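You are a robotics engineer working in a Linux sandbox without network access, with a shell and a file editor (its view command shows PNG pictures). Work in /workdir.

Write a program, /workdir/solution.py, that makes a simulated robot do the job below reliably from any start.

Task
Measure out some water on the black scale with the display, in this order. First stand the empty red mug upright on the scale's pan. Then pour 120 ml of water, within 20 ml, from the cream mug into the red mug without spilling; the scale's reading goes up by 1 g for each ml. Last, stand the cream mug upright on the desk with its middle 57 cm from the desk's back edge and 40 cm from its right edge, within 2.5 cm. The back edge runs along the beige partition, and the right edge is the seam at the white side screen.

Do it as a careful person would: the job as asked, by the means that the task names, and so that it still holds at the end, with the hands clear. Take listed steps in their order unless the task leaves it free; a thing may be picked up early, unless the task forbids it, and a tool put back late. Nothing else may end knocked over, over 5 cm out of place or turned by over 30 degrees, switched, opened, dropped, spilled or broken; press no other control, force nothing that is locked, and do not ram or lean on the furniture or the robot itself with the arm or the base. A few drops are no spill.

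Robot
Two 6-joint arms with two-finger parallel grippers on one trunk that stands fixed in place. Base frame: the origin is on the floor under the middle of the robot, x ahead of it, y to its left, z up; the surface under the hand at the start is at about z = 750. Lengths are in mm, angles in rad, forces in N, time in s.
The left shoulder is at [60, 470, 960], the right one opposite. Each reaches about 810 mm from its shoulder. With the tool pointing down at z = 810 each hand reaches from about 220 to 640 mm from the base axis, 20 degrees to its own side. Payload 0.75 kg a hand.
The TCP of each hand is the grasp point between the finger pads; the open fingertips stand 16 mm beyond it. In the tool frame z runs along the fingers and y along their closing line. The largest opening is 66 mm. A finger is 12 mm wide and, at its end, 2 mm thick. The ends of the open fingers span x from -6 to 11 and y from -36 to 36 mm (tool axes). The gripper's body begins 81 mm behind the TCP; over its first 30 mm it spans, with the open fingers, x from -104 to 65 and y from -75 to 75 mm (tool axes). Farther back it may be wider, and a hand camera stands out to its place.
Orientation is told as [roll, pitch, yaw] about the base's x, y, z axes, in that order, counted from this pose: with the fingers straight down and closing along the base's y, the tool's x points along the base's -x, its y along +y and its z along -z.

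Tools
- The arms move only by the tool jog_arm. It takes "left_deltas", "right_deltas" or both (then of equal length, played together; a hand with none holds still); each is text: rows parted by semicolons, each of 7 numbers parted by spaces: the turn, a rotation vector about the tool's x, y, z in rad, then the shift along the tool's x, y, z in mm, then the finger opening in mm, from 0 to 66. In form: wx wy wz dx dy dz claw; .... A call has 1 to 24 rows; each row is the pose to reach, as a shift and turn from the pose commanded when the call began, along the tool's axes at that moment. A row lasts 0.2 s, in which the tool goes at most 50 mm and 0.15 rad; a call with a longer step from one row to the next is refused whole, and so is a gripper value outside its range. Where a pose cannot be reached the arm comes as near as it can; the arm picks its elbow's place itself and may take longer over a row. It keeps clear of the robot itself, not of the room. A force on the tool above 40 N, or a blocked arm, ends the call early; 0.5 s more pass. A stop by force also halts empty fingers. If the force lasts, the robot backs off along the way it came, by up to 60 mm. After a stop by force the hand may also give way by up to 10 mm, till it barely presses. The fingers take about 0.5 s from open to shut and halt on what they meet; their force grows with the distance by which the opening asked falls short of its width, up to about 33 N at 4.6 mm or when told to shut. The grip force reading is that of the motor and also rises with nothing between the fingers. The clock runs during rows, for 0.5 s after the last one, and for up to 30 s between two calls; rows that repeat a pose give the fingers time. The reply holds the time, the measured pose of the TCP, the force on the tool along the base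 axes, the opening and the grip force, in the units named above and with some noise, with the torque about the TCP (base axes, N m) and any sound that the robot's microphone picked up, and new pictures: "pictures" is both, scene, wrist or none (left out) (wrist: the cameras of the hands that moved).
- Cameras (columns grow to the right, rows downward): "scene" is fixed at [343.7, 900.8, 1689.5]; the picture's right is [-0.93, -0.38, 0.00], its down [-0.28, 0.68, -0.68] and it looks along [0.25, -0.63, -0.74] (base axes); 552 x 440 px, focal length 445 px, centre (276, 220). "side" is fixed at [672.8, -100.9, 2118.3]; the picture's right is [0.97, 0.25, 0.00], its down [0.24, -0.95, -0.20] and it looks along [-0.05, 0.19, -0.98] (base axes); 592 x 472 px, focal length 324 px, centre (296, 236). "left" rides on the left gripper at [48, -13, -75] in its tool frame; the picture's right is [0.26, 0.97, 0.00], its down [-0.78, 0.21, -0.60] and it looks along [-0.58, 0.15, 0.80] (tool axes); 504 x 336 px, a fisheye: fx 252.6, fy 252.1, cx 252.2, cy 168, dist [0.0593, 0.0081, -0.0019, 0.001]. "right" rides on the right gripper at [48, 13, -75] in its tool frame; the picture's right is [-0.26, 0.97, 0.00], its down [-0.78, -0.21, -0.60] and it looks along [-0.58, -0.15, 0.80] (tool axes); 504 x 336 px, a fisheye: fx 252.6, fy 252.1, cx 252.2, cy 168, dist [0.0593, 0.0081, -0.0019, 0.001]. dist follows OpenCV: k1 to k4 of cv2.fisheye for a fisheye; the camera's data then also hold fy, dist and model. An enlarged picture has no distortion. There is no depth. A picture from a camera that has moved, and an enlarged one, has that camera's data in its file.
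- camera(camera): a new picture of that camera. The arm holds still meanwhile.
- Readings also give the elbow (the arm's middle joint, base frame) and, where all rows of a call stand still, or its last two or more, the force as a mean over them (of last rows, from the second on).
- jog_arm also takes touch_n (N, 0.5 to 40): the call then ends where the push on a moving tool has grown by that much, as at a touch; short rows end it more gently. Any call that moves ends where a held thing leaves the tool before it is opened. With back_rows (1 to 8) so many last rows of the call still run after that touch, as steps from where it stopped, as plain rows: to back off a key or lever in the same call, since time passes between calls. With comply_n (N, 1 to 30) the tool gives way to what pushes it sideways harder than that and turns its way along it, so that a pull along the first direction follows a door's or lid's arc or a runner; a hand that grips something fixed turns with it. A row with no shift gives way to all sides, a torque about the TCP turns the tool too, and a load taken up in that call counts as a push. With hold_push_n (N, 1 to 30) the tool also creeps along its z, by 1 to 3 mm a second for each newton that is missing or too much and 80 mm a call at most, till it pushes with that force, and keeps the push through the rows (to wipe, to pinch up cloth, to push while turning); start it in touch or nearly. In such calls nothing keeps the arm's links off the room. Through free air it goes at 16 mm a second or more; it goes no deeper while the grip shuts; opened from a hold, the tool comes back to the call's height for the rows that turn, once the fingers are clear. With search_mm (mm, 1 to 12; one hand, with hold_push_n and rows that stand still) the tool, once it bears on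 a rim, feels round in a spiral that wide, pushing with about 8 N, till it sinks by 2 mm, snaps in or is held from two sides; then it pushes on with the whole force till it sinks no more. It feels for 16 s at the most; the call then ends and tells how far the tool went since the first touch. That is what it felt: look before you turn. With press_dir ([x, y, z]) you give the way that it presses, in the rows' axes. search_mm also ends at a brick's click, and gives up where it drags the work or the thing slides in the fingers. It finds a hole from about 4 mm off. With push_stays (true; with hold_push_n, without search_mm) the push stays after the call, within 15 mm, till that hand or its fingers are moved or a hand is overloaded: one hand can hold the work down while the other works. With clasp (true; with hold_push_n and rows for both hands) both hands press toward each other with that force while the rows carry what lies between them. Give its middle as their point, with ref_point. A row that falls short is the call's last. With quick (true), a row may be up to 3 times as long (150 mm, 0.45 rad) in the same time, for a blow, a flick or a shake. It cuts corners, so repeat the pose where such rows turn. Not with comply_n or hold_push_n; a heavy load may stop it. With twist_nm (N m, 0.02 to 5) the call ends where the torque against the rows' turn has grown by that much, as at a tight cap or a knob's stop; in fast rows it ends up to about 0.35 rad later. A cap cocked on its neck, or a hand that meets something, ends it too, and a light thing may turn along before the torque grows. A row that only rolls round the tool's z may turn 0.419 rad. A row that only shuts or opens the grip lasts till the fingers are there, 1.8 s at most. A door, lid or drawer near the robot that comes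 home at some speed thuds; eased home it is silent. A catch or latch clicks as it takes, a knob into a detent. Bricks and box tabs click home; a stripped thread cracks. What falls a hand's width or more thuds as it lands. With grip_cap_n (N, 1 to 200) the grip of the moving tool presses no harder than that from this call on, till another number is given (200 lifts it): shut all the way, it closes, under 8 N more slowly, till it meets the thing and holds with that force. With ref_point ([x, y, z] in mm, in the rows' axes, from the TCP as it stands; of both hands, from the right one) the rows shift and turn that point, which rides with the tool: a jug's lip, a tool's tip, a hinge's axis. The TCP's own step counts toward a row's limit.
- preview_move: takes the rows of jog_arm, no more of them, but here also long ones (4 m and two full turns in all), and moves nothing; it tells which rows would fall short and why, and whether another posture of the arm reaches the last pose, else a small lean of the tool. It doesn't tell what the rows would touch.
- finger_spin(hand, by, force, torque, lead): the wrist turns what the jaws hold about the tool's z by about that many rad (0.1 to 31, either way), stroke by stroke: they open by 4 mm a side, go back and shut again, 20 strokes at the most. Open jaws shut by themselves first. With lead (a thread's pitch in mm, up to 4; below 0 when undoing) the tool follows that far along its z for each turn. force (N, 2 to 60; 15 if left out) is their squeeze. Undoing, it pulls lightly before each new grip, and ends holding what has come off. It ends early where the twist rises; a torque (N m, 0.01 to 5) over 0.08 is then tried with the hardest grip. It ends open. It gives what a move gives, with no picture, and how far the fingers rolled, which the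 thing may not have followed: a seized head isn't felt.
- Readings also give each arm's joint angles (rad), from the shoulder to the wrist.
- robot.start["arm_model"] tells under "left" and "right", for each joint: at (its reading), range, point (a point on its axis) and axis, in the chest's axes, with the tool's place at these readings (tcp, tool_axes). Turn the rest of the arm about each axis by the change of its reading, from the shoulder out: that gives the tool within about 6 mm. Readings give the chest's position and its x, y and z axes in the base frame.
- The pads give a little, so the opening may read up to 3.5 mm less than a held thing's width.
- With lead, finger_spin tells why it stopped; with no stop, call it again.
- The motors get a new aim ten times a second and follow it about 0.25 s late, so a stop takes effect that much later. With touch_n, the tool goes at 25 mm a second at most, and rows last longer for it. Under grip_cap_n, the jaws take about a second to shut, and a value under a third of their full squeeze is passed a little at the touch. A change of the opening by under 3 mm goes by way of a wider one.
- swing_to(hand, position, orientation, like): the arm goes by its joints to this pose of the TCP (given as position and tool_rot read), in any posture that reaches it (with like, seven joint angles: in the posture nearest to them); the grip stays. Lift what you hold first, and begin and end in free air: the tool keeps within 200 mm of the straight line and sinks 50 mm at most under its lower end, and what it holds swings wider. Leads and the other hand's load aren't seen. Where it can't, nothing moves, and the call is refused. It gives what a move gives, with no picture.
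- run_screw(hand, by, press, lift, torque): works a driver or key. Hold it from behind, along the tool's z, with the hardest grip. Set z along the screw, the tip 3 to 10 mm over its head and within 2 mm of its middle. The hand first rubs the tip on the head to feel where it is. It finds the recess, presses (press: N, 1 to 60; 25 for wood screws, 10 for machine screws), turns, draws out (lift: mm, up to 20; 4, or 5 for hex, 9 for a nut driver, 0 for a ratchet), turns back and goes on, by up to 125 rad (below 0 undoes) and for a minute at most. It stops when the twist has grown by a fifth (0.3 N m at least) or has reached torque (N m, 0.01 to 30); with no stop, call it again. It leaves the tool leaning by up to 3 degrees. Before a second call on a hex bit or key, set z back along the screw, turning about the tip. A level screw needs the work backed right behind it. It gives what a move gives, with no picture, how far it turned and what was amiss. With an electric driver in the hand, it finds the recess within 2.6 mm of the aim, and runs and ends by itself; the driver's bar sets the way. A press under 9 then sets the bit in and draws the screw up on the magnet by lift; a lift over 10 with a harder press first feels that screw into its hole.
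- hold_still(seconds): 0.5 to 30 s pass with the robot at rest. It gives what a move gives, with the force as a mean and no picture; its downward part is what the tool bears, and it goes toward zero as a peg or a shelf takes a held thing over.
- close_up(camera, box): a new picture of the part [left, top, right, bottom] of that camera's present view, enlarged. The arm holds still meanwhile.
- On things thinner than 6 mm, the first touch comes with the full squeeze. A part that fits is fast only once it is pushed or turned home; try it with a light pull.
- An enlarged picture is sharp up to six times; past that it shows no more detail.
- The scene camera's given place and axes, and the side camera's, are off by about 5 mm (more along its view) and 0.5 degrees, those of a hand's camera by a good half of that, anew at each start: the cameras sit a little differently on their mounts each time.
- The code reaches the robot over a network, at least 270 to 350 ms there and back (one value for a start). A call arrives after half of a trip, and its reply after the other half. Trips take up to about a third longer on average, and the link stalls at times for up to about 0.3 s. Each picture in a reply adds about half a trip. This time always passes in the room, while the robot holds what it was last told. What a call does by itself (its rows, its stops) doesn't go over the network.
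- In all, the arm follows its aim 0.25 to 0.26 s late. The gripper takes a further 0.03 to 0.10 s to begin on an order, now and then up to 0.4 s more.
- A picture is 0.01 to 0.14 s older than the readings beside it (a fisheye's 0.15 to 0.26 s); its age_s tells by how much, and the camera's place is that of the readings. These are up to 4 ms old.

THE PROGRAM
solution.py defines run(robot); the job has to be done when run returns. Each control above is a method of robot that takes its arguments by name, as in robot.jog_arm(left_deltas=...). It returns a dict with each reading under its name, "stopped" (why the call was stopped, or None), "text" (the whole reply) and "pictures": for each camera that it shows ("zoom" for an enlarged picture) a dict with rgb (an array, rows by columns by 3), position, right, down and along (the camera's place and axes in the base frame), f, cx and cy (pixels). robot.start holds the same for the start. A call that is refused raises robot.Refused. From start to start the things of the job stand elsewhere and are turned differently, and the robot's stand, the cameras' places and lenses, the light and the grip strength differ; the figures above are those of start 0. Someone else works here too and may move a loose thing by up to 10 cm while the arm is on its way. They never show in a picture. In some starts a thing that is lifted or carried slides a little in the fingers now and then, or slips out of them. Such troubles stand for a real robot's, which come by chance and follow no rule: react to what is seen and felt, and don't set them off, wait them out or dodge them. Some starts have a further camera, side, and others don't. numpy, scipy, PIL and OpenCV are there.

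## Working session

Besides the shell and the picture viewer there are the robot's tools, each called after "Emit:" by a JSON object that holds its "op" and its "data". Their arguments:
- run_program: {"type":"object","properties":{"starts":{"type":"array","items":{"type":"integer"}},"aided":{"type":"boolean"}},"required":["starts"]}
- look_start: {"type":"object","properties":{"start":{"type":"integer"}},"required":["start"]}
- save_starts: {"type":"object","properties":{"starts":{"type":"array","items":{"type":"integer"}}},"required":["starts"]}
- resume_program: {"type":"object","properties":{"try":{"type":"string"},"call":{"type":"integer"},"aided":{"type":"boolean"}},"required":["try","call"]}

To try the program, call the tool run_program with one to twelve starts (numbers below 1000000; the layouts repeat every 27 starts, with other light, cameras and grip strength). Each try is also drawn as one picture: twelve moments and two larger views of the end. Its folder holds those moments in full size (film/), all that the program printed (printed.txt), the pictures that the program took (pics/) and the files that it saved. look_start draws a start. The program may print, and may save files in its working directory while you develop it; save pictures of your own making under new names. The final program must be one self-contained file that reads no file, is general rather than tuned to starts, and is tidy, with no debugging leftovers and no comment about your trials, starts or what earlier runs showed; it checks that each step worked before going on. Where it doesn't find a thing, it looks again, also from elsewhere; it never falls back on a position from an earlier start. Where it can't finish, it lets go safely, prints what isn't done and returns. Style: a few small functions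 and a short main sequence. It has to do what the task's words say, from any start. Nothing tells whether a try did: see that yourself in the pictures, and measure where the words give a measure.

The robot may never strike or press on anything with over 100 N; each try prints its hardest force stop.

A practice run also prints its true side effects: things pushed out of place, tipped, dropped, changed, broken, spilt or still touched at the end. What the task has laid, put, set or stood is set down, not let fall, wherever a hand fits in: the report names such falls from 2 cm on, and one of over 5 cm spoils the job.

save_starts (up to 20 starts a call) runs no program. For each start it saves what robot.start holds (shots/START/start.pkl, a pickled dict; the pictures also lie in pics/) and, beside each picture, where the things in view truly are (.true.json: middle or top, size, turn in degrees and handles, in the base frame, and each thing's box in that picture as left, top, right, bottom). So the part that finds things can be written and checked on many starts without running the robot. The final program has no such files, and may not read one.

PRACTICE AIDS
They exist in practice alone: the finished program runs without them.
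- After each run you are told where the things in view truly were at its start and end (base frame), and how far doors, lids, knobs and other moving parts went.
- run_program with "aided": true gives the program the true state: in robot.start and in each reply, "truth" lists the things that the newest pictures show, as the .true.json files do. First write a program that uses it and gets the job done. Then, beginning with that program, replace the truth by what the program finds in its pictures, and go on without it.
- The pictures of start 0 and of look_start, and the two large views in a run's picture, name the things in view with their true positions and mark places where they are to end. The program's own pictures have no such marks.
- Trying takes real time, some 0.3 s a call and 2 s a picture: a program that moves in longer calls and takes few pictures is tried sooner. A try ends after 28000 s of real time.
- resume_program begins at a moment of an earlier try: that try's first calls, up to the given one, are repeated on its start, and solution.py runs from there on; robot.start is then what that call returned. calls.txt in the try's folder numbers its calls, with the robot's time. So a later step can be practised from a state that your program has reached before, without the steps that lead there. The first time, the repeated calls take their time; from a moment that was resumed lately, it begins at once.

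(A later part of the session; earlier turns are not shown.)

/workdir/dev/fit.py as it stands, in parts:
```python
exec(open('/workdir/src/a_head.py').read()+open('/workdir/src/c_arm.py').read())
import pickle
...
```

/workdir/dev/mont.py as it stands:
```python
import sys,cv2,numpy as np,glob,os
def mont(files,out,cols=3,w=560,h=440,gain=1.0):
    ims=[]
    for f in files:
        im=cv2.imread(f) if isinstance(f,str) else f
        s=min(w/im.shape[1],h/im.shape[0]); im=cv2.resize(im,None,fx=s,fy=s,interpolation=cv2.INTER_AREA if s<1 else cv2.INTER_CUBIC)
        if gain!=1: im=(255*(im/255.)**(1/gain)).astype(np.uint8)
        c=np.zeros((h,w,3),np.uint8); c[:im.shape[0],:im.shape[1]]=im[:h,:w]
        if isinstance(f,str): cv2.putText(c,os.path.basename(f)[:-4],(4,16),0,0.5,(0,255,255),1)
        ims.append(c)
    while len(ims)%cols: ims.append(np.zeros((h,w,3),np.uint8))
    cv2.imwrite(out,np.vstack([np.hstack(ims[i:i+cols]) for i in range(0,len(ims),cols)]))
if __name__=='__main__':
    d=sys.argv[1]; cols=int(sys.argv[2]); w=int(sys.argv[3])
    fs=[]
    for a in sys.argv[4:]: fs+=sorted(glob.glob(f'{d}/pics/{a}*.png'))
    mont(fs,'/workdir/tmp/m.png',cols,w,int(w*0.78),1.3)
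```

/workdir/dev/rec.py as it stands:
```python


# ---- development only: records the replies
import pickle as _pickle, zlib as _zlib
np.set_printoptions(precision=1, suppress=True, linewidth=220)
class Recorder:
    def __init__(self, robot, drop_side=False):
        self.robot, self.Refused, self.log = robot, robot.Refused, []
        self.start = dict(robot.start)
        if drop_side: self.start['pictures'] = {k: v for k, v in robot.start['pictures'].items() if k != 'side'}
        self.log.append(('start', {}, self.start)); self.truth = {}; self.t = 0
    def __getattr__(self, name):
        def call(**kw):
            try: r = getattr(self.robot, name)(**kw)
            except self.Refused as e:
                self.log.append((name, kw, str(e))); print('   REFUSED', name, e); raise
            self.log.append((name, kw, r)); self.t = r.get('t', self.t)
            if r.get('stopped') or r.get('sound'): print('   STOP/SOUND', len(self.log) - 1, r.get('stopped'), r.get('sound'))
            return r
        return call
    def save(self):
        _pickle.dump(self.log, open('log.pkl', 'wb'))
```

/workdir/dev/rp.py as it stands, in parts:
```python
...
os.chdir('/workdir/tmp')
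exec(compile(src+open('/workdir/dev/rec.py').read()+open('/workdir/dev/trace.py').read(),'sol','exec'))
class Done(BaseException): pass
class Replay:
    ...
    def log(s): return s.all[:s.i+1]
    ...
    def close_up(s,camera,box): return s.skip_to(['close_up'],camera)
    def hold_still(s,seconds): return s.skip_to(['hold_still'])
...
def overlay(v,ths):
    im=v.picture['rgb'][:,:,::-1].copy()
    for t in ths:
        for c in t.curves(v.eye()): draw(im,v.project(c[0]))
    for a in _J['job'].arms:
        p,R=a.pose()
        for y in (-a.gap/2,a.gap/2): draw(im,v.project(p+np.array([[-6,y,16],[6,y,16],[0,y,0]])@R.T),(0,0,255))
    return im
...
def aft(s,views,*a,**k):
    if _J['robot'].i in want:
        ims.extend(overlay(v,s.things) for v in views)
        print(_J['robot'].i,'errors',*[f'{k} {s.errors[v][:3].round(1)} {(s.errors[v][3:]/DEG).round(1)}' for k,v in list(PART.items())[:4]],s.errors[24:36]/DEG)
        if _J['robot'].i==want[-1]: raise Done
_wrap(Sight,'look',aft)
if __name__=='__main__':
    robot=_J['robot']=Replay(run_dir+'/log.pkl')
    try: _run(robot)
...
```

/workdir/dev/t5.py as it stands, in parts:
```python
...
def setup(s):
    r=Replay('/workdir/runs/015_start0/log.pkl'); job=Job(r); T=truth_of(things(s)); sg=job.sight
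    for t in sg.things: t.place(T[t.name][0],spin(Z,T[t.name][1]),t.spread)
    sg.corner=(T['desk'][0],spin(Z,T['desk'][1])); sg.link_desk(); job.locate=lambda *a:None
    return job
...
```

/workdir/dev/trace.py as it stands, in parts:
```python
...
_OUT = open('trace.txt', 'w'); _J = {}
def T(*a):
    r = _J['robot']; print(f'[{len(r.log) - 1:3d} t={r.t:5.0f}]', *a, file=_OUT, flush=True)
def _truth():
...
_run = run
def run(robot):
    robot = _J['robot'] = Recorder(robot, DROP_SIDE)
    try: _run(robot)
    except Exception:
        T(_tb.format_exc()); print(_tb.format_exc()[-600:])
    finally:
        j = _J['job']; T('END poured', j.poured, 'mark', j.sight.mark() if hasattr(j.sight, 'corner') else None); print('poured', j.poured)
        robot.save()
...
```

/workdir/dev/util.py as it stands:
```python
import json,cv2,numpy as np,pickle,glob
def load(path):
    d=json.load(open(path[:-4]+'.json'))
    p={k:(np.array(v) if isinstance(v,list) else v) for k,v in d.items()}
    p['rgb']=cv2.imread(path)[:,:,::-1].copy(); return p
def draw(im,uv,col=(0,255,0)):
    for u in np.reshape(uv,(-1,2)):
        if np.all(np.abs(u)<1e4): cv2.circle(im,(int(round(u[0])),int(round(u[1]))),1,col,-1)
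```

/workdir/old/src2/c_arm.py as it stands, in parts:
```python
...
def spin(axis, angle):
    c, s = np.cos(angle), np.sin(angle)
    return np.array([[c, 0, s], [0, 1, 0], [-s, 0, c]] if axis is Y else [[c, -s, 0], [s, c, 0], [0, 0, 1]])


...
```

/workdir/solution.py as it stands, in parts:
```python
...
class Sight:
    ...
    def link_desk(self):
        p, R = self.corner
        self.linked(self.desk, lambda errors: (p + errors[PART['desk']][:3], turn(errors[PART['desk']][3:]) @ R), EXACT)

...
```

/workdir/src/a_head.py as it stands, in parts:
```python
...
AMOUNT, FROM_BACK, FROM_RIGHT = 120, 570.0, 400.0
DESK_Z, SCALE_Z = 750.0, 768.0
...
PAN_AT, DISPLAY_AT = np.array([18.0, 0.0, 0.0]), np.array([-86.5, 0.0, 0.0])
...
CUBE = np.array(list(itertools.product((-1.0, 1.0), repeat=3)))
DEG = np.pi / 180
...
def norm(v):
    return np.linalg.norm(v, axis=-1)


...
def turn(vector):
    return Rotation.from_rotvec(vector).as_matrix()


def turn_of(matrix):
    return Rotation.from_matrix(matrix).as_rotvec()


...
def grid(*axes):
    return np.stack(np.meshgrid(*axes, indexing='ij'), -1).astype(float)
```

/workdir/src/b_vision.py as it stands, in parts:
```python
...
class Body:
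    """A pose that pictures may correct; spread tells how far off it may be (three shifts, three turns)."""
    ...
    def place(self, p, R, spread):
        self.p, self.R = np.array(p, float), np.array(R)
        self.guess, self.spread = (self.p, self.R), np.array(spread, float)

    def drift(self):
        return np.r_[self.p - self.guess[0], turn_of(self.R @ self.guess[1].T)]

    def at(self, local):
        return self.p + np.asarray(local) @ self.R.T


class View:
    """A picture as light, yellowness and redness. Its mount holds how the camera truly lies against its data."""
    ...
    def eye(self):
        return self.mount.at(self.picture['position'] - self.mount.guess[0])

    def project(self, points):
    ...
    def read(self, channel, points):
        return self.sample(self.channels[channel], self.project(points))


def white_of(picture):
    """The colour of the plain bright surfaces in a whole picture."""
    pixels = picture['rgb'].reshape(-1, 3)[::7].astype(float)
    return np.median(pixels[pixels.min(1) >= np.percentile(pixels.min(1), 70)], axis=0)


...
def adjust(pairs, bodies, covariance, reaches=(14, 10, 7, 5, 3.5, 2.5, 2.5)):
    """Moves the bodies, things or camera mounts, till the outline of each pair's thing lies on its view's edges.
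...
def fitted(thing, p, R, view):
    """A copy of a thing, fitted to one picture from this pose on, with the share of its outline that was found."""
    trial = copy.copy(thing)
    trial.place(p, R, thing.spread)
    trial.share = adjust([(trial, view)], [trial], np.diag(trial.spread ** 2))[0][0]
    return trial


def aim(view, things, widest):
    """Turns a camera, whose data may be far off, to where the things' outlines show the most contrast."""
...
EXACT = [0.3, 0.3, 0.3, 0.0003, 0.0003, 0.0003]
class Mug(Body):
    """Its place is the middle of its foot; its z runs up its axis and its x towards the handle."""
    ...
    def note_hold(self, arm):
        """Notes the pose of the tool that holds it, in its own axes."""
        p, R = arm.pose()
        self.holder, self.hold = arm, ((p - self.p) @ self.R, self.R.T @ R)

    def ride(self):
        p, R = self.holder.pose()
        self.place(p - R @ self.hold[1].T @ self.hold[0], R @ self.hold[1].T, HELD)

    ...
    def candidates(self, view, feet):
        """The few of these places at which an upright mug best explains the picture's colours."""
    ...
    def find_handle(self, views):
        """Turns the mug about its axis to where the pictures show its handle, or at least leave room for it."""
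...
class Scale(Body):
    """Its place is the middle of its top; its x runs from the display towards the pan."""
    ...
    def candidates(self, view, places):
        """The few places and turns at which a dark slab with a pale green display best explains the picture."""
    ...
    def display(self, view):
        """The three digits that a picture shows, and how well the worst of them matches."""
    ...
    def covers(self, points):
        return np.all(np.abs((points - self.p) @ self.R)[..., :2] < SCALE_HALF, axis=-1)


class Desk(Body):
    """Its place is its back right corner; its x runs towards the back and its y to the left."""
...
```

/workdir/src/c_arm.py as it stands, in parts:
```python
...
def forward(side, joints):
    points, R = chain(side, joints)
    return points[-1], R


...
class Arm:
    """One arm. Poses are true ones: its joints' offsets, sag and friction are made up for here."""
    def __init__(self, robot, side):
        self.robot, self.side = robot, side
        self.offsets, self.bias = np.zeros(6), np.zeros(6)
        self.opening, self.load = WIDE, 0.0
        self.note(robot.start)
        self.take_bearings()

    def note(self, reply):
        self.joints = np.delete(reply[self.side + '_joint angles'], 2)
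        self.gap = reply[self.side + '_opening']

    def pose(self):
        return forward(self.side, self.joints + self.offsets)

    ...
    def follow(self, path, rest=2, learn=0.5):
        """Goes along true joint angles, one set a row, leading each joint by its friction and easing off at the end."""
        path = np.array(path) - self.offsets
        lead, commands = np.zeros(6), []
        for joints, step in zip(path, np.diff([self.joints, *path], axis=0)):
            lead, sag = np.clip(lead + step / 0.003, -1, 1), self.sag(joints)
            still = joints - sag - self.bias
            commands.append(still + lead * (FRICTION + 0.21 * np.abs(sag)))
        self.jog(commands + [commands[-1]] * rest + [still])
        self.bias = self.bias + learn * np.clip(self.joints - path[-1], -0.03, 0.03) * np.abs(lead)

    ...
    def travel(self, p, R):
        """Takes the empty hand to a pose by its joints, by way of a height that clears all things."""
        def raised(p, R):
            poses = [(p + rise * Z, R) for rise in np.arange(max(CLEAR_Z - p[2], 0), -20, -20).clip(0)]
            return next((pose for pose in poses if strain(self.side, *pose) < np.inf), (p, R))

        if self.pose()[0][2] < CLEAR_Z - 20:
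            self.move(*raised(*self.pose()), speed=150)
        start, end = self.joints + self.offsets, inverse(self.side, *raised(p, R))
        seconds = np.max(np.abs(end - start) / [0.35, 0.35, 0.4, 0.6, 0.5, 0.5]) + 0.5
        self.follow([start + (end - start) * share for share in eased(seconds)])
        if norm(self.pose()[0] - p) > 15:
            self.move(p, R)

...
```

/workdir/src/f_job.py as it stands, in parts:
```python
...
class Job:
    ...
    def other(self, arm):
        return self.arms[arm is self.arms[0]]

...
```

View /workdir/tmp/m.png

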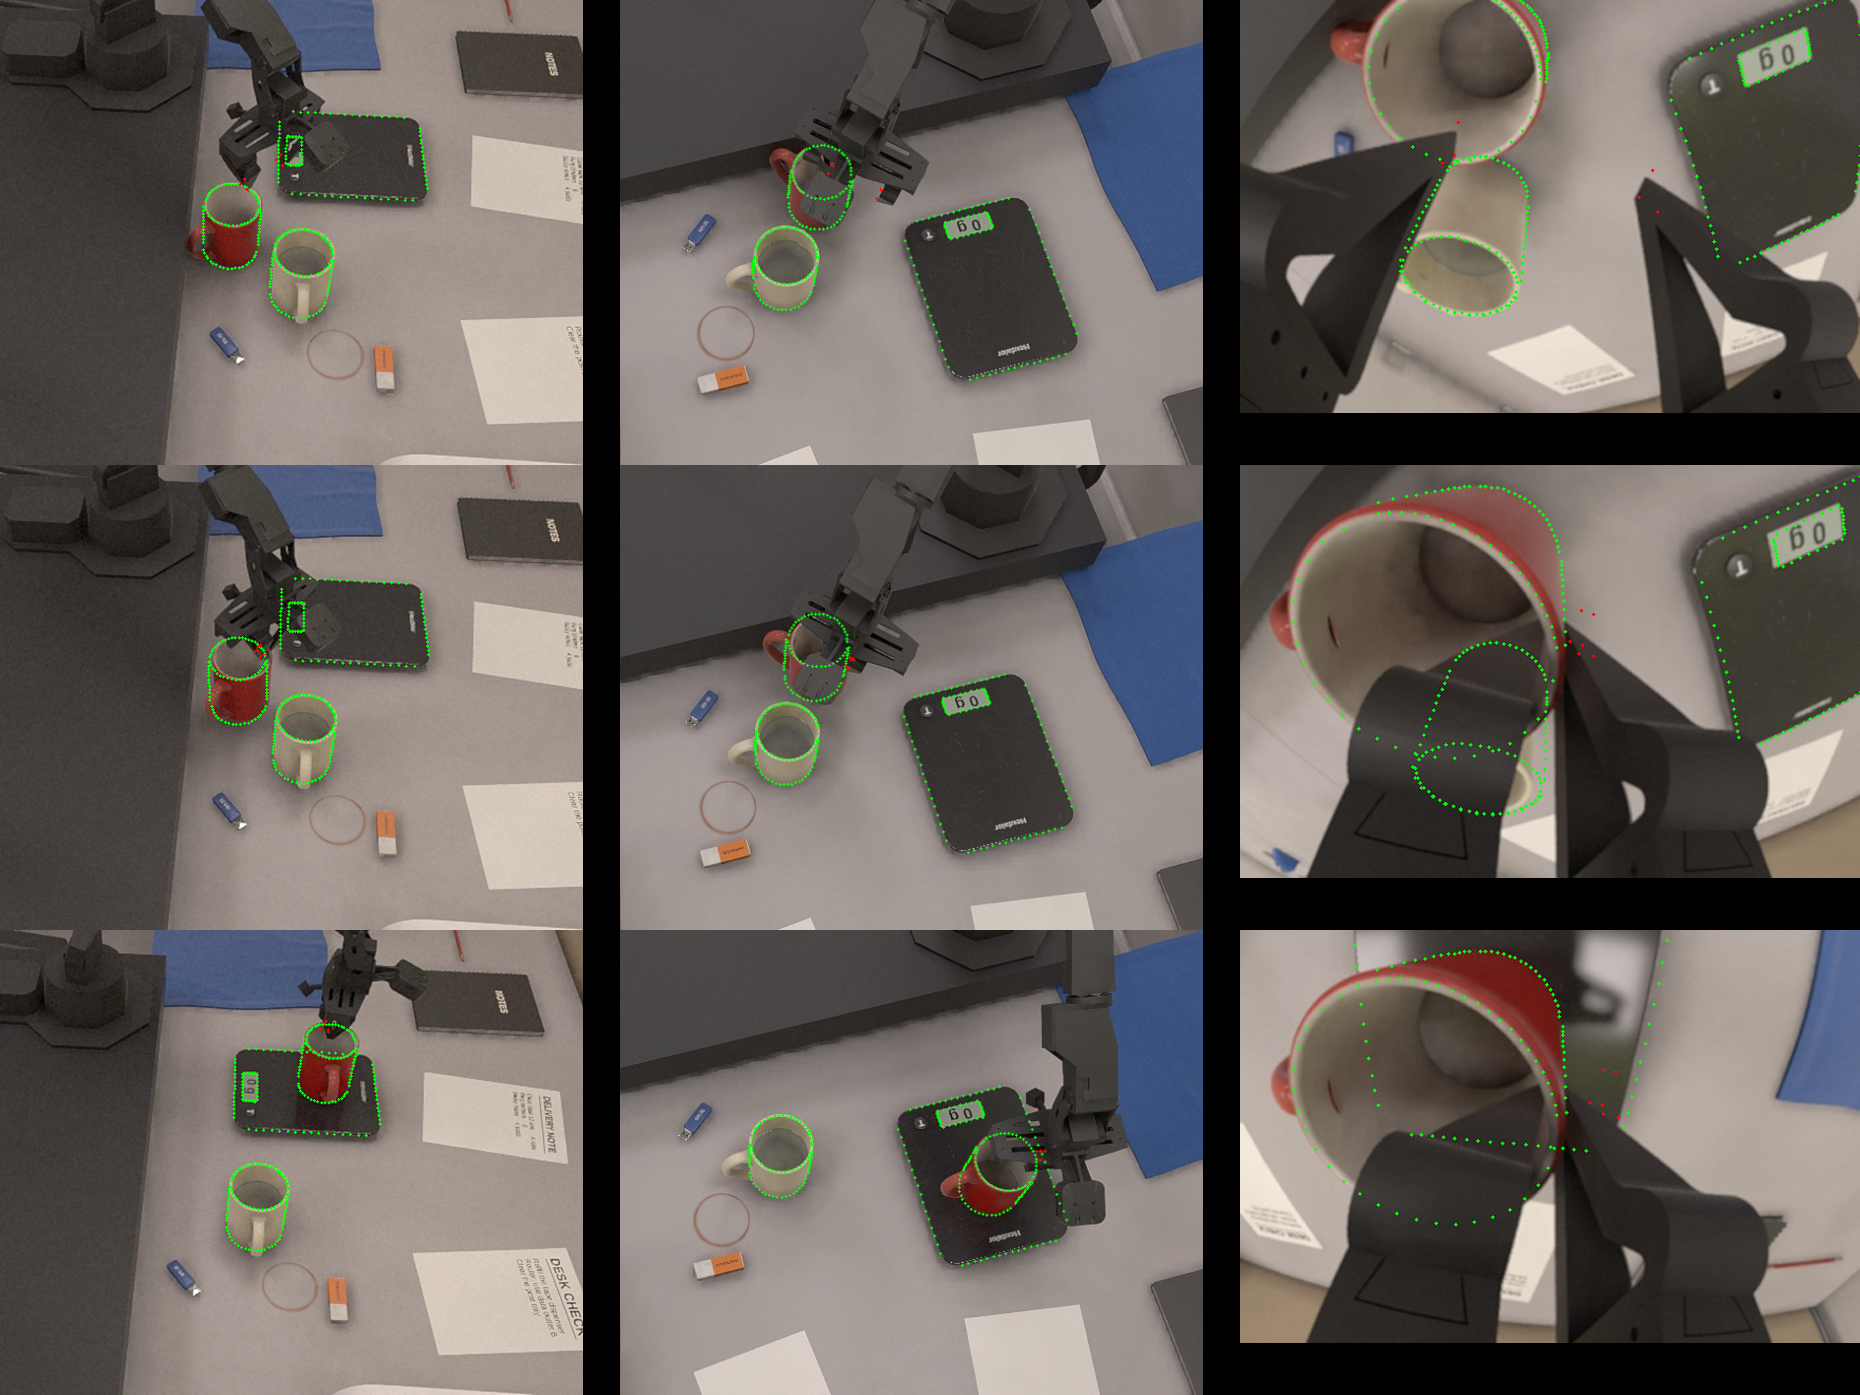

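```bash
cd /workdir; cat > src/d_sight.py <<'EOF'


# ---------------------------------------------------------------- looking

FIXED_ERROR, HAND_ERROR = [6, 6, 8, 0.009, 0.009, 0.009], [3, 3, 3, 0.005, 0.005, 0.005]
JOINT_ERROR, PLAY = [0.04, 0.02, 0.04, 0.08, 0.04, 0.07], np.array([0.003, 0.004, 0.004, 0.012, 0.008, 0.008])
ERRORS = {'scene': FIXED_ERROR, 'side': FIXED_ERROR, 'desk': [20, 20, 0.1, 1e-4, 1e-4, 0.03],
          'left': HAND_ERROR, 'left joints': JOINT_ERROR, 'left play': PLAY,
          'right': HAND_ERROR, 'right joints': JOINT_ERROR, 'right play': PLAY}
PART = {name: slice(6 * i, 6 * i + 6) for i, name in enumerate(ERRORS)}
POSTURE_ERROR = [1.0, 1.0, 1.0, 0.003, 0.003, 0.003]


class Sight:
    """Finds the things; learns from each look how far the cameras, the arms' joints and the desk are off."""

    def __init__(self, robot, arms):
        self.robot, self.arms = robot, {arm.side: arm for arm in arms}
        self.fixed = [camera for camera in ('scene', 'side') if camera in robot.start['pictures']]
        self.errors, self.covariance = np.zeros(6 * len(ERRORS)), np.diag(np.ravel(list(ERRORS.values())) ** 2)
        for arm in arms:
            arm.offsets, arm.play = (self.errors[PART[arm.side + part]] for part in (' joints', ' play'))
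        self.scale, self.red, self.cream, self.desk = Scale(), Mug('red', 0.3), Mug('cream', 0.55), Desk()
        self.things, self.known, self.seen, self.whole, self.white = [self.scale, self.red, self.cream], [], {}, {}, {}

    def unlearn(self, name, spread):
        """Makes one kind of error independent of the others, and this uncertain."""
        part = PART[name]
        self.covariance[part] = self.covariance[:, part] = 0
        self.covariance[part, part] = np.diag(np.square(spread))

    def linked(self, body, pose_at, spread):
        """Gives a body the pose that the errors imply, and notes how it depends on them."""
        body.place(*pose_at(self.errors), spread)
        moved = [pose_at(self.errors + step) for step in 1e-4 * np.eye(len(self.errors))]
        body.links = np.array([np.r_[p - body.p, turn_of(R @ body.R.T)] for p, R in moved]).T / 1e-4
        return body

    def view(self, camera, picture, joints=None):
        """A view of a picture just taken, or of an earlier one that was taken at these joint angles."""
        def pose_at(errors):
            shift, twist = errors[PART[camera]].reshape(2, 3)
            if camera in self.fixed:
                return picture['position'] + shift, turn(twist)
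            p0, R0 = forward(camera, joints)
            p, R = forward(camera, joints + errors[PART[camera + ' joints']] + fresh * errors[PART[camera + ' play']])
            return p + R @ (R0.T @ (picture['position'] - p0) + shift), R @ turn(twist) @ R0.T

        fresh = joints is None
        joints = self.arms[camera].joints if camera in self.arms and fresh else joints
        spread = EXACT if camera in self.fixed else np.multiply(POSTURE_ERROR, 1 if fresh else 2)
        view = View(picture, self.white.setdefault(camera, white_of(picture)), self.linked(Body(Z, np.eye(3), EXACT), pose_at, spread))
        view.camera, view.joints = camera, joints
        return view

    def take(self, camera, around=None):
        """A new view; with points given, an enlarged one that shows them, if the camera can."""
        if camera in self.arms:
            self.arms[camera].note(self.robot.hold_still(seconds=0.5))
        if around is None:
            self.whole[camera] = self.robot.camera(camera=camera)['pictures'][camera]
            return self.view(camera, self.whole[camera])
        pixels = self.view(camera, self.whole[camera]).project(around)
        size = np.array(self.whole[camera]['rgb'].shape[1::-1])
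        low, high = pixels.min(0).clip(0, size - 40), pixels.max(0).clip(40, size)
        box = [int(value) for value in (*low, *np.maximum(high, low + 40))]
        return self.view(camera, self.robot.close_up(camera=camera, box=box)['pictures']['zoom'])

    def track(self, thing, views):
        """Finds a thing where it was or elsewhere on the desk; gives the views that agree on it."""
        places = grid(np.arange(140, 860, 6), np.arange(-520, 680, 6), [DESK_Z]).reshape(-1, 3)
        if thing is self.scale or self.scale in self.known:
            places[:, 2] += (SCALE_Z - DESK_Z) * (thing is self.scale or self.scale.covers(places))
        finds = []
        for view in views:
            trials = [fitted(thing, thing.p, thing.R, view)] if thing in self.known else []
            if not any(trial.share > 0.6 for trial in trials) and thing not in self.held():
                trials += [fitted(thing, *pose, view) for pose in thing.candidates(view, places)]
            finds += [(trial, view) for trial in trials if trial.share > 0.3]

        def backing(find):
            return {view: trial.share for trial, view in sorted(finds, key=lambda other: other[0].share)
                    if norm(trial.p - find[0].p) < 20}

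        best = max(finds, key=lambda find: sum(backing(find).values()) + 0.1 * find[0].share, default=None)
        if best is None or sum(backing(best).values()) < 0.5:
            return []
        thing.place(best[0].p, best[0].R, thing.spread)
        self.known = list(dict.fromkeys([*self.known, thing]))
        return list(backing(best))

    def held(self):
        return [mug for mug in (self.red, self.cream) if mug.holder]

    def learn(self, pairs):
        """Fits things and cameras together, and takes over what that tells about the errors."""
        bodies = list(dict.fromkeys(body for thing, view in pairs for body in (thing, view.mount)))
        links = np.concatenate([getattr(body, 'links', np.zeros((6, len(self.errors)))) for body in bodies])
        before = links @ self.covariance @ links.T + np.diag(np.concatenate([body.spread for body in bodies]) ** 2)
        shares, after = adjust(pairs, bodies, before)
        gain = self.covariance @ links.T @ np.linalg.inv(before)
        change = gain @ np.concatenate([body.drift() for body in bodies])
        self.errors += change
        self.covariance += np.diag((0.05 * change) ** 2) - gain @ (before - after) @ gain.T
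        return shares

    def look(self, *arms, first=False):
        """Finds all things anew with the fixed cameras and these arms' ones; at first, these need aiming."""
        for arm in arms:
            arm.play[:] = 0
            self.unlearn(arm.side + ' play', PLAY * (1 + 5 * arm.load))
        for mug in self.held():
            mug.ride()
        around = None if first else np.concatenate([thing.p + 160 * CUBE for thing in self.things])
        views = [self.take(camera, around) for camera in self.fixed] + [self.take(arm.side) for arm in arms]
        for view in views[1:] if first and self.known else []:
            aim(view, self.known, (2.5 if view.camera in self.fixed else 11) * DEG)
            adjust([(thing, view) for thing in self.known], [view.mount], np.diag([10, 10, 10, 0.1, 0.1, 0.1]) ** 2)
        self.seen = {thing: self.track(thing, views if self.known or not first else views[:1]) for thing in self.things}
        pairs = [(thing, view) for thing in self.things for view in self.seen[thing]]
        if pairs:
            self.learn(pairs)
        for mug in (self.red, self.cream):
            if mug.holder:
                mug.note_hold(mug.holder)
            elif self.seen[mug]:
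                mug.find_handle(self.seen[mug])
        return views

    def renewed(self, views):
        return [self.view(view.camera, view.picture, view.joints) for view in views]

    def fit_desk(self, views):
        """Fits the desk's edges; from here on the fixed cameras and the desk count as known."""
        p, R = self.desk.p, self.desk.R
        self.linked(self.desk, lambda errors: (p + errors[PART['desk']][:3], turn(errors[PART['desk']][3:]) @ R), EXACT)
        self.learn([(self.desk, view) for view in self.renewed(views)])
        for camera in self.fixed:
            self.unlearn(camera, np.zeros(6))

    def mark(self):
        """Where the cream mug is to end."""
        return self.desk.at([-FROM_BACK, FROM_RIGHT, 0])

    def grams(self, arms):
        """What the scale shows to the first camera that sees it clearly; None if none does."""
        for camera in [arm.side for arm in arms] + self.fixed:
            view = self.take(camera, self.scale.at(DISPLAY_AT + CUBE * [40, 55, 0]))
            value, match = fitted(self.scale, self.scale.p, self.scale.R, view).display(view)
            if match > 0.8:
                return value
        return None
EOF
python - <<'EOF'
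s=open('src/c_arm.py').read()
s=s.replace("self.offsets, self.bias = np.zeros(6), np.zeros(6)","self.offsets, self.play, self.bias = np.zeros((3, 6))")
s=s.replace("self.joints + self.offsets)","self.joints + self.offsets + self.play)")
s=s.replace("np.array(path) - self.offsets","np.array(path) - self.offsets - self.play")
s=s.replace("        start, end = self.joints + self.offsets, inverse","        self.play[:] = 0\n        start, end = self.joints + self.offsets, inverse")
open('src/c_arm.py','w').write(s)
s=open('dev/trace.py').read()
s=s.replace("    T(out)\n","    T(out + ''.join(f' | play {x.side[0]} {x.play / DEG}' for x in a))\n").replace("j.sight.mark() if hasattr(j.sight, 'corner') else None","j.sight.mark()")
s=s.replace("def T(*a):","def T(*a):\n    if 'robot' not in _J: return")
open('dev/trace.py','w').write(s)
s=open('dev/rp.py').read()
s=s.replace("list(PART.items())[:4]],s.errors[24:36]/DEG)","PART.items() if k in('scene','side','left','right')],[a.offsets/DEG for a in s.arms.values()])")
open('dev/rp.py','w').write(s)
s=open('dev/t5.py').read()
s=s.replace("sg.corner=(T['desk'][0],spin(Z,T['desk'][1])); sg.link_desk();","sg.desk.place(T['desk'][0],spin(Z,T['desk'][1]),EXACT);")
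open('dev/t5.py','w').write(s)
EOF
cd dev; for s in 3 4; do python rp.py 016_start$s; grep "look\|TAKE\|END" ../tmp/trace.txt | sed 's/ t=.....//; s/look [a-z ]*|//' | cut -c1-220; done
```

```text
[  6]  scale sc [ 6 -8  0]| red scsi [ 5 -4  0] h-1| cream sisc [ 6 -5  1] h-0
[ 11]  scale lescsi [8 2 0]| red lescsi [7 1 1] h4| cream lesisc [7 2 1] h-0 | play l [-0.  0.  0. -0.  0.  0.]
[ 17]  scale lescsi [8 3 0]| red lescsi [6 3 1] h-1| cream silesc [7 3 1] h-0 | play l [ 0.  -0.  -0.   0.2 -0.1 -0.1]
[ 19]  scale scsi [10  4  0]| red scsi [9 2 1] h4| cream sisc [9 3 1] h-0
[ 21]  scale scsi [11  4  0]| red scsi [11  3  1] h4| cream scsi [10  3  1] h-0
[ 23]  scale scsi [12  5  0]| red scsi [11  3  1] h4| cream scsi [11  4  1] h-0
[ 29]  scale scsi [12  5  0]| red scsi [12  3  1] h4| cream scsi [13  4  1] h5 | play l [0. 0. 0. 0. 0. 0.]
[ 35]  scale scrisi [11  2  0]| red scrisi [9 0 1] h4| cream risi [9 1 1] h-0 | play r [ 0.  0. -0. -0. -0.  0.]
[ 40]  scale riscsi [11  1  0]| red scrisi [8 1 1] h-1| cream riscsi [11  0  1] h-0 | play r [-0.1  0.1 -0.  -0.2 -0.2  0.1]
[ 47]  scale scsi [11  3  0]| red scsi [11  1  1] h4| cream scrisi [12  2  1] h5 | play r [-0.   0.  -0.  -0.5 -0.1  0.1]
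[ 50]  scale scsi [13  3  0]| red scsi [12  2  1] h4| cream scsi [12  2  1] h-0
[ 56]  scale sclesi [13  3  0]| red silesc [12  1  1] h4| cream lescsi [12  2  1] h-0 | play l [-0.1 -0.  -0.  -0.4 -0.1  0.2]
[ 56] TAKE red left [279.1 218.2 831.2] lean 0 facing -45 grip-handle 172
[ 64]  scale sclesi [12  3  0]| red scsile [  4   6 -10] h-11 tilt 3.3/1 hold [44.2  0.  82.6] gap 4.2| cream scsi [12  2  1] h-0 | play l [-0.3  0.6  0.3 -2.3 -0.4  0.1]
[ 69]  scale scsi [13  4  0]| red siscle [8 2 4] h-10 tilt 1.8/1 hold [46.3 -0.  80.3] gap 4.2| cream sisc [12  2  1] h-0 | play l [-0.1 -0.3 -0.6 -0.3 -0.6  0.3]
[ 79]  scale scsi [13  3  0]| red silesc [11  2  0] h-2| cream scsi [12  2  1] h-0 | play l [-0.1 -0.1 -0.2 -0.3 -0.5  0.1]
[ 81]  scale scsi [13  3  0]| red sisc [11  2  0] h-2| cream scsi [12  2  1] h-0
[ 88]  scale scsi [13  3  0]| red scsi [11  2  0] h-2| cream lesc [11  0  1] h-0 | play l [-0.2 -0.1 -0.1 -1.2 -0.2 -0.1]
[ 88] TAKE cream left [382.2 115.4 831.5] lean 0 facing -90 grip-handle 82
[ 96]  scale scsi [13  3  0]| red scsi [11  3  0] h-2| cream le [ -5  -9 -40] h-20 tilt 7.1/2 hold [ 45.9   0.  119.4] gap 5.0 | play l [-0.   0.  -0.  -0.1 -0.1  0.1]
[108]  scale scrisi [13  4  0]| red siscri [13  2  0] h3| cream  [  2 -10 -35] h-25 tilt 10.2/2 hold [ 46.3   0.  120.2] gap 4.4 | play l [0. 0. 0. 0. 0. 0.] | play r [-0.   0.  -0.  -0.1 -0.1  0.1]
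[  7]  scale sc [-9  4  0]| red si [ 3 -6  1] h1| cream si [ 3 -5  1] h0
[ 12]  scale lesisc [-1 -1  0]| red sile [-4 -3  1] h1| cream lescsi [-4 -2  1] h-0 | play l [-0.  -0.   0.   0.2 -0.   0. ]
[ 18]  scale lesisc [2 2 0]| red lescsi [-1  0  1] h1| cream scsile [-1  0  1] h-0 | play l [ 0.  -0.1 -0.1  0.4 -0.1 -0. ]
[ 20]  scale sisc [3 3 0]| red scsi [1 2 1] h1| cream scsi [1 2 1] h-0
[ 22]  scale sisc [4 4 0]| red scsi [2 3 1] h1| cream scsi [2 3 1] h-0
[ 24]  scale sisc [5 4 0]| red scsi [3 4 1] h1| cream scsi [3 4 1] h-0
[ 29]  scale sisc [6 5 0]| red sc [3 3 1] h1| cream scsi [4 4 0] h-0 | play l [0. 0. 0. 0. 0. 0.]
[ 35]  scale risisc [6 4 0]| red riscsi [4 4 1] h1| cream riscsi [5 4 1] h-0 | play r [ 0.  -0.   0.  -0.  -0.1  0. ]
[ 40]  scale risisc [5 4 0]| red riscsi [4 2 1] h1| cream scrisi [5 3 1] h-0 | play r [ 0.   0.  -0.   0.1 -0.1  0. ]
[ 47]  scale sisc [6 4 0]| red scsi [5 3 1] h1| cream riscsi [6 4 0] h-0 | play r [ 0.   0.  -0.   0.2 -0.   0. ]
[ 50]  scale sisc [6 3 0]| red scsi [5 2 1] h1| cream scsi [5 3 0] h-0
[ 56]  scale sisc [6 3 0]| red siscle [6 0 1] h6| cream scsi [5 3 0] h-0 | play l [-0.   0.2  0.2 -0.4  0.2 -0. ]
[ 56] TAKE red left [381.9 125.5 831. ] lean 0 facing -95 grip-handle 117
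[ 64]  scale sisc [6 3 0]| red lesi [  0  -5 -29] h16 tilt 4.2/1 hold [ 35.2   0.  102.4] gap 3.8| cream scsi [5 3 0] h-0 | play l [ 0.   0.4  0.6 -0.4  1.5 -0.1]
[ 71]  scale sisc [6 4 0]| red le [-4 -1  1] h16 tilt 4.5/6 hold [33.8  0.  78.5] gap 3.8| cream scsi [5 3 0] h-0 | play l [-0.   0.1  0.1 -0.1 -0.   0. ]
[ 81]  scale sisc [6 4 0]| red siscle [8 7 4] h16 tilt 2.9/0 hold [ 36.2   0.  133.2] gap 65.8| cream scsi [5 3 0] h0 | play l [-0.3 -0.1 -0.5 -1.  -0.8  0.3]
[ 90]  scale sisc [6 4 0]| red sisc [6 3 0] h1| cream lescsi [5 3 0] h0 | play l [-0.2 -0.1 -0.1 -0.8 -0.1 -0. ]
[ 96]  scale sisc [6 4 0]| red sisc [5 4 0] h1| cream si [ 7 13  1] h31
[104]  scale scsi [6 3 0]| red sisc [6 4 0] h1| cream scsi [-20  -6   1] h-89Traceback (most recent call last):
  File "/workdir/dev/rp.py", line 57, in <module>
    try: _run(robot)
         ~~~~^^^^^^^
  File "sol", line 1253, in run
  File "sol", line 1217, in pour
  File "sol", line 1092, in check_hold
Mishap: the cream is not in the hand as it should be
Traceback (most recent call last):
  File "/workdir/dev/rp.py", line 57, in <module>
    try: _run(robot)
         ~~~~^^^^^^^
  File "sol", line 1253, in run
  File "sol", line 1205, in pour
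  File "sol", line 1064, in fetch
Failure: there is no way to take the cream
```

```bash
cd /workdir; python - <<'EOF'
s=open('src/d_sight.py').read()
s=s.replace('''        for mug in self.held():
            mug.ride()
        around = None if first else np.concatenate([thing.p + 160 * CUBE for thing in self.things])
        views = [self.take(camera, around) for camera in self.fixed] + [self.take(arm.side) for arm in arms]
''','''        for mug in self.held():
            mug.ride()
        around = None if first else np.concatenate([thing.p + 160 * CUBE for thing in self.things])
        views = [self.take(camera, around) for camera in self.fixed] + [self.take(arm.side) for arm in arms]
        for mug in self.held():
            mug.ride()
''')
s=s.replace('''        if pairs:
            self.learn(pairs)
''','''        if any(first or view.camera in self.arms for _, view in pairs):
            self.learn(pairs)
        elif pairs:
            things = [thing for thing in self.things if self.seen[thing]]
            adjust(pairs, things, np.diag(np.ravel([thing.spread for thing in things]) ** 2))
''')
open('src/d_sight.py','w').write(s)
s=open('dev/rp.py').read()
s=s.replace("ims=[]\n","""def _follow(self,path,rest=2,learn=0.5): self.joints=np.array(path[-1])-self.offsets-self.play
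def _grip(self,opening): self.opening=opening; self.gap=4.5 if opening==0 else opening
Arm.follow,Arm.grip=_follow,_grip
ims=[]
""")
open('dev/rp.py','w').write(s)
EOF
cd dev; for s in 3 4; do python rp.py 016_start$s; grep "look\|TAKE\|END" ../tmp/trace.txt | sed 's/ t=.....//; s/look [a-z ]*|//' | cut -c1-220 | tail -n +7; done
```

```text
[ 29]  scale scsi [10  3  0]| red scsi [9 2 1] h4| cream scsi [8 2 1] h-0 | play l [0. 0. 0. 0. 0. 0.]
[ 35]  scale scrisi [8 1 0]| red scrisi [ 6 -1  1] h4| cream risi [6 0 1] h-0 | play r [ 0.  0. -0. -0. -0.  0.]
[ 40]  scale riscsi [ 8 -1  0]| red scrisi [6 0 1] h-1| cream riscsi [ 8 -1  1] h-0 | play r [-0.   0.1  0.  -0.2 -0.1  0.1]
[ 47]  scale scsi [9 1 0]| red scsi [8 0 1] h4| cream scrisi [8 1 1] h-0 | play r [-0.   0.   0.  -0.4 -0.   0.1]
[ 50]  scale scsi [10  1  0]| red scsi [9 0 1] h4| cream scsi [9 1 1] h-0
[ 56]  scale sclesi [11  1  0]| red silesc [9 0 1] h4| cream lescsi [9 1 1] h-0 | play l [-0.1  0.  -0.  -0.3  0.   0.2]
[ 56] TAKE red left [280.  211.5 831.2] lean 0 facing -55 grip-handle 162
[ 64]  scale lesi [11  2  0]| red siscle [ 8  0 -2] h-1 tilt 2.2/1 hold [41.5  0.  81.2] gap 4.2| cream scsi [9 1 1] h-0 | play l [-0.6  0.2 -0.1 -0.8  0.1 -0.2]
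[ 69]  scale scsi [10  2  0]| red siscle [9 0 3] h-1 tilt 1.5/1 hold [45.3 -0.  81.4] gap 4.2| cream sisc [9 1 1] h-0 | play l [-0.  -0.2 -0.5 -0.1 -0.4  0.3]
[ 79]  scale scsi [11  1  0]| red silesc [9 1 0] h-2| cream scsi [9 1 1] h-0 | play l [-0.  -0.  -0.2 -0.2 -0.4  0.1]
[ 81]  scale scsi [10  2  0]| red sisc [9 0 0] h-2| cream scsi [9 1 1] h-0
[ 88]  scale scsi [10  1  0]| red scsi [9 1 0] h-2| cream lesc [9 0 1] h-0 | play l [-0.2 -0.1 -0.1 -1.  -0.1 -0.1]
[ 88] TAKE cream left [380.2 115.2 831.5] lean 0 facing -90 grip-handle 82
[ 96]  scale scsi [10  1  0]| red scsi [8 1 0] h-2| cream sc [ 6  5 -8] h-16 tilt 3.9/2 hold [35.8  0.  81.8] gap 5.0 | play l [0. 0. 0. 0. 0. 0.]
[108]  scale scrisi [10  2 -1]| red siscri [11  1  0] h3| cream riscsi [ 9 -5  3] h-22 tilt 0.9/2 hold [47.9 -0.  74.8] gap 4.4 | play l [0. 0. 0. 0. 0. 0.] | play r [-0.   0.  -0.  -0.1 -0.1  0. ]
[122]  scale scrisi [10  2 -1]| red lesirisc [9 0 0] h-2| cream riscle [ 6 -6  0] h-20 tilt 31.4/30 hold [45.7 -0.  73.8] gap 4.4 | play l [ 0.3  0.2 -0.6 -1.4 -0.2  0.5] | play r [-0.   0.  -0.  -0.1 -0.1  0.1]
[129]  scale scrisi [10  2 -1]| red lesirisc [9 0 0] h-2| cream riscle [ 8 -7 -1] h-18 tilt 34.9/34 hold [45.1 -0.  73.5] gap 4.4 | play l [ 0.2  0.4 -0.7 -1.4 -0.3  0.2] | play r [-0.   0.  -0.  -0.1 -0.1  0.1]
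[147]  scale lesi [10  2 -1]| red lescsi [8 1 1] h-7| cream silesc [ 7 -7  1] h-25 tilt 3.2/1 hold [44.1  0.  77.4] gap 3.6 | play l [-0.8  0.2 -0.6 -0.2  0.2  0.2]
[157]  scale sclesi [10  2 -1]| red lescsi [7 1 1] h-7| cream siscle [10  1  0] h0 | play l [-0.2  0.  -0.1 -0.6 -0.2  0.3]
[ 29]  scale sisc [2 3 0]| red sc [-2  3  1] h1| cream scsi [0 2 1] h-0 | play l [0. 0. 0. 0. 0. 0.]
[ 35]  scale risisc [4 4 0]| red riscsi [2 2 1] h1| cream riscsi [3 2 1] h-0 | play r [ 0.  -0.   0.  -0.  -0.1  0. ]
[ 40]  scale risisc [3 4 0]| red riscsi [2 1 1] h1| cream scrisi [3 2 1] h-0 | play r [ 0.   0.  -0.   0.1 -0.1  0.1]
[ 47]  scale sisc [5 5 0]| red scsi [3 3 1] h1| cream riscsi [4 4 1] h0 | play r [ 0.   0.   0.   0.2 -0.  -0. ]
[ 50]  scale sisc [4 9 0]| red scsi [ 1 -4  1] h-4| cream scsi [ 3 -5  1] h0
[ 56]  scale sisc [ 4 -3  0]| red siscle [ 2 -3  1] h-9| cream lescsi [ 3 -5  1] h0 | play l [ 0.   0.1  0.1 -0.2  0.2  0.1]
[ 56] TAKE red left [381.5 122.2 831.1] lean 0 facing -90 grip-handle 137
[ 64]  scale sisc [ 4 -3  0]| red scsile [3 0 7] h-5 tilt 5.2/1 hold [34.   0.  70.7] gap 3.8| cream scsi [ 3 -5  1] h0 | play l [-0.1  0.1  0.3 -0.8  0.6 -0.1]
[ 71]  scale sisc [4 9 0]| red lesc [5 3 7] h-5 tilt 3.0/6 hold [30.2 -0.  79.5] gap 3.8| cream scsi [ 3 -5  1] h0 | play l [-0.4 -0.3 -0.5 -1.8 -0.5  0.2]
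[ 81]  scale sisc [4 9 0]| red silesc [2 7 0] h-4| cream scsi [ 3 -5  1] h0 | play l [-0.2 -0.  -0.1 -1.3 -0.2  0.1]
[ 83]  scale sisc [4 9 0]| red sisc [2 7 0] h-9| cream scsi [ 3 -5  1] h0
[ 90]  scale sisc [ 4 -3  0]| red scsi [ 4 -2  0] h6| cream lescsi [ 2 -5  1] h0 | play l [-0.1 -0.1 -0.1 -0.4 -0.3 -0. ]
[ 90] TAKE cream left [449.3  -2.3 831.2] lean 30 facing -70 grip-handle -62
[ 98]  scale sisc [4 9 0]| red scsi [ 4 -3  0] h6| cream sisc [ 9  3 14] h1 tilt 1.6/4 hold [40.5  0.  69. ] gap 5.3 | play l [0. 0. 0. 0. 0. 0.]
[108]  scale scrisi [ 4 -4  0]| red lescsi [ 4 -2  1] h6| cream sisc [10  1 18] h4 tilt 7.0/9 hold [38.7  0.  70.8] gap 4.1 | play l [-0.1  0.2 -0.1 -0.3 -0.3 -0.1] | play r [-0.   0.   0.1 -0.1  0.1 -0. ]
[123]  scale siscri [3 5 0]| red sirisc [3 7 1] h-9| cream risc [7 5 5] h3 tilt 31.9/33 hold [39.5  0.  83.4] gap 4.1 | play l [0. 0. 0. 0. 0. 0.] | play r [ 0.1 -0.  -0.   0.2 -0.  -0.2]
[130]  scale siscri [3 3 0]| red sirisc [4 7 1] h-9| cream risc [7 7 4] h2 tilt 32.7/35 hold [40.   0.  82.5] gap 4.1 | play l [0. 0. 0. 0. 0. 0.] | play r [ 0.1 -0.  -0.   0.1 -0.  -0.2]
[147]  scale scsi [ 4 -3  0]| red scsi [ 4 -2  1] h6| cream sisc [12  0 18] h5 tilt 5.7/7 hold [39.8  0.  75.8] gap 3.6 | play l [0. 0. 0. 0. 0. 0.]
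[157]  scale scsi [ 4 -3  0]| red scsi [ 4 -2  1] h6| cream lescsi [ 3 -6  0] h1 | play l [ 0.   0.1 -0.   0.3 -0.1  0. ]Traceback (most recent call last):
  File "/workdir/dev/rp.py", line 60, in <module>
    try: _run(robot)
         ~~~~^^^^^^^
  File "sol", line 1259, in run
  File "sol", line 1247, in set_aside
Mishap: the cream mug does not stand on its mark
```

```bash
cd /workdir/dev; cat > t6.py <<'EOF'
import sys
exec(open('/workdir/dev/rp.py').read().replace("if __name__=='__main__':","if 0:"))
def pe(s): print(*[f'{k} {s.errors[v][:3].round(1)} {(s.errors[v][3:]/DEG).round(2)}' for k,v in PART.items() if k in('scene','side','desk')])
_l=Sight.learn
def learn(s,pairs):
    if pairs[0][0] is s.desk: pe(s); print(np.sqrt(np.linalg.eigvalsh(s.covariance[:12,:12])))
    sh=_l(s,pairs)
    if pairs[0][0] is s.desk:
        pe(s); print((sh*100).round(),[v.camera for t,v in pairs], s.mark())
        mont([overlay(v,s.things+[s.desk]) for t,v in pairs],'/workdir/tmp/m.png',4,490,380,1.3); raise Done
    return sh
Sight.learn=learn
np.set_printoptions(precision=2)
robot=_J['robot']=Replay(run_dir+'/log.pkl')
try: _run(robot)
except Done: pass
EOF
python t6.py 016_start4
```

```text
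scene [ 3.2 -1.5 -1.8] [ 0.07 -0.9   0.32] side [ 0.7 -0.1  7.1] [ 0.48 -0.06 -0.02] desk [0. 0. 0.] [0. 0. 0.]
[0.   0.   0.   0.   0.   0.01 2.4  3.15 4.64 4.69 4.96 5.19]
scene [ 1.8 -5.9 -5.7] [ 0.22 -0.85  0.25] side [1.9 7.  7.6] [0.11 0.02 0.06] desk [-1.2  0.5 -0. ] [ 0.   -0.    0.09]
[50. 46. 41.  0.  0.  0. 26. 34. 43. 46.] ['scene', 'side', 'left', 'left', 'left', 'right', 'right', 'scene', 'side', 'right'] [434.32 158.23 749.86]
```

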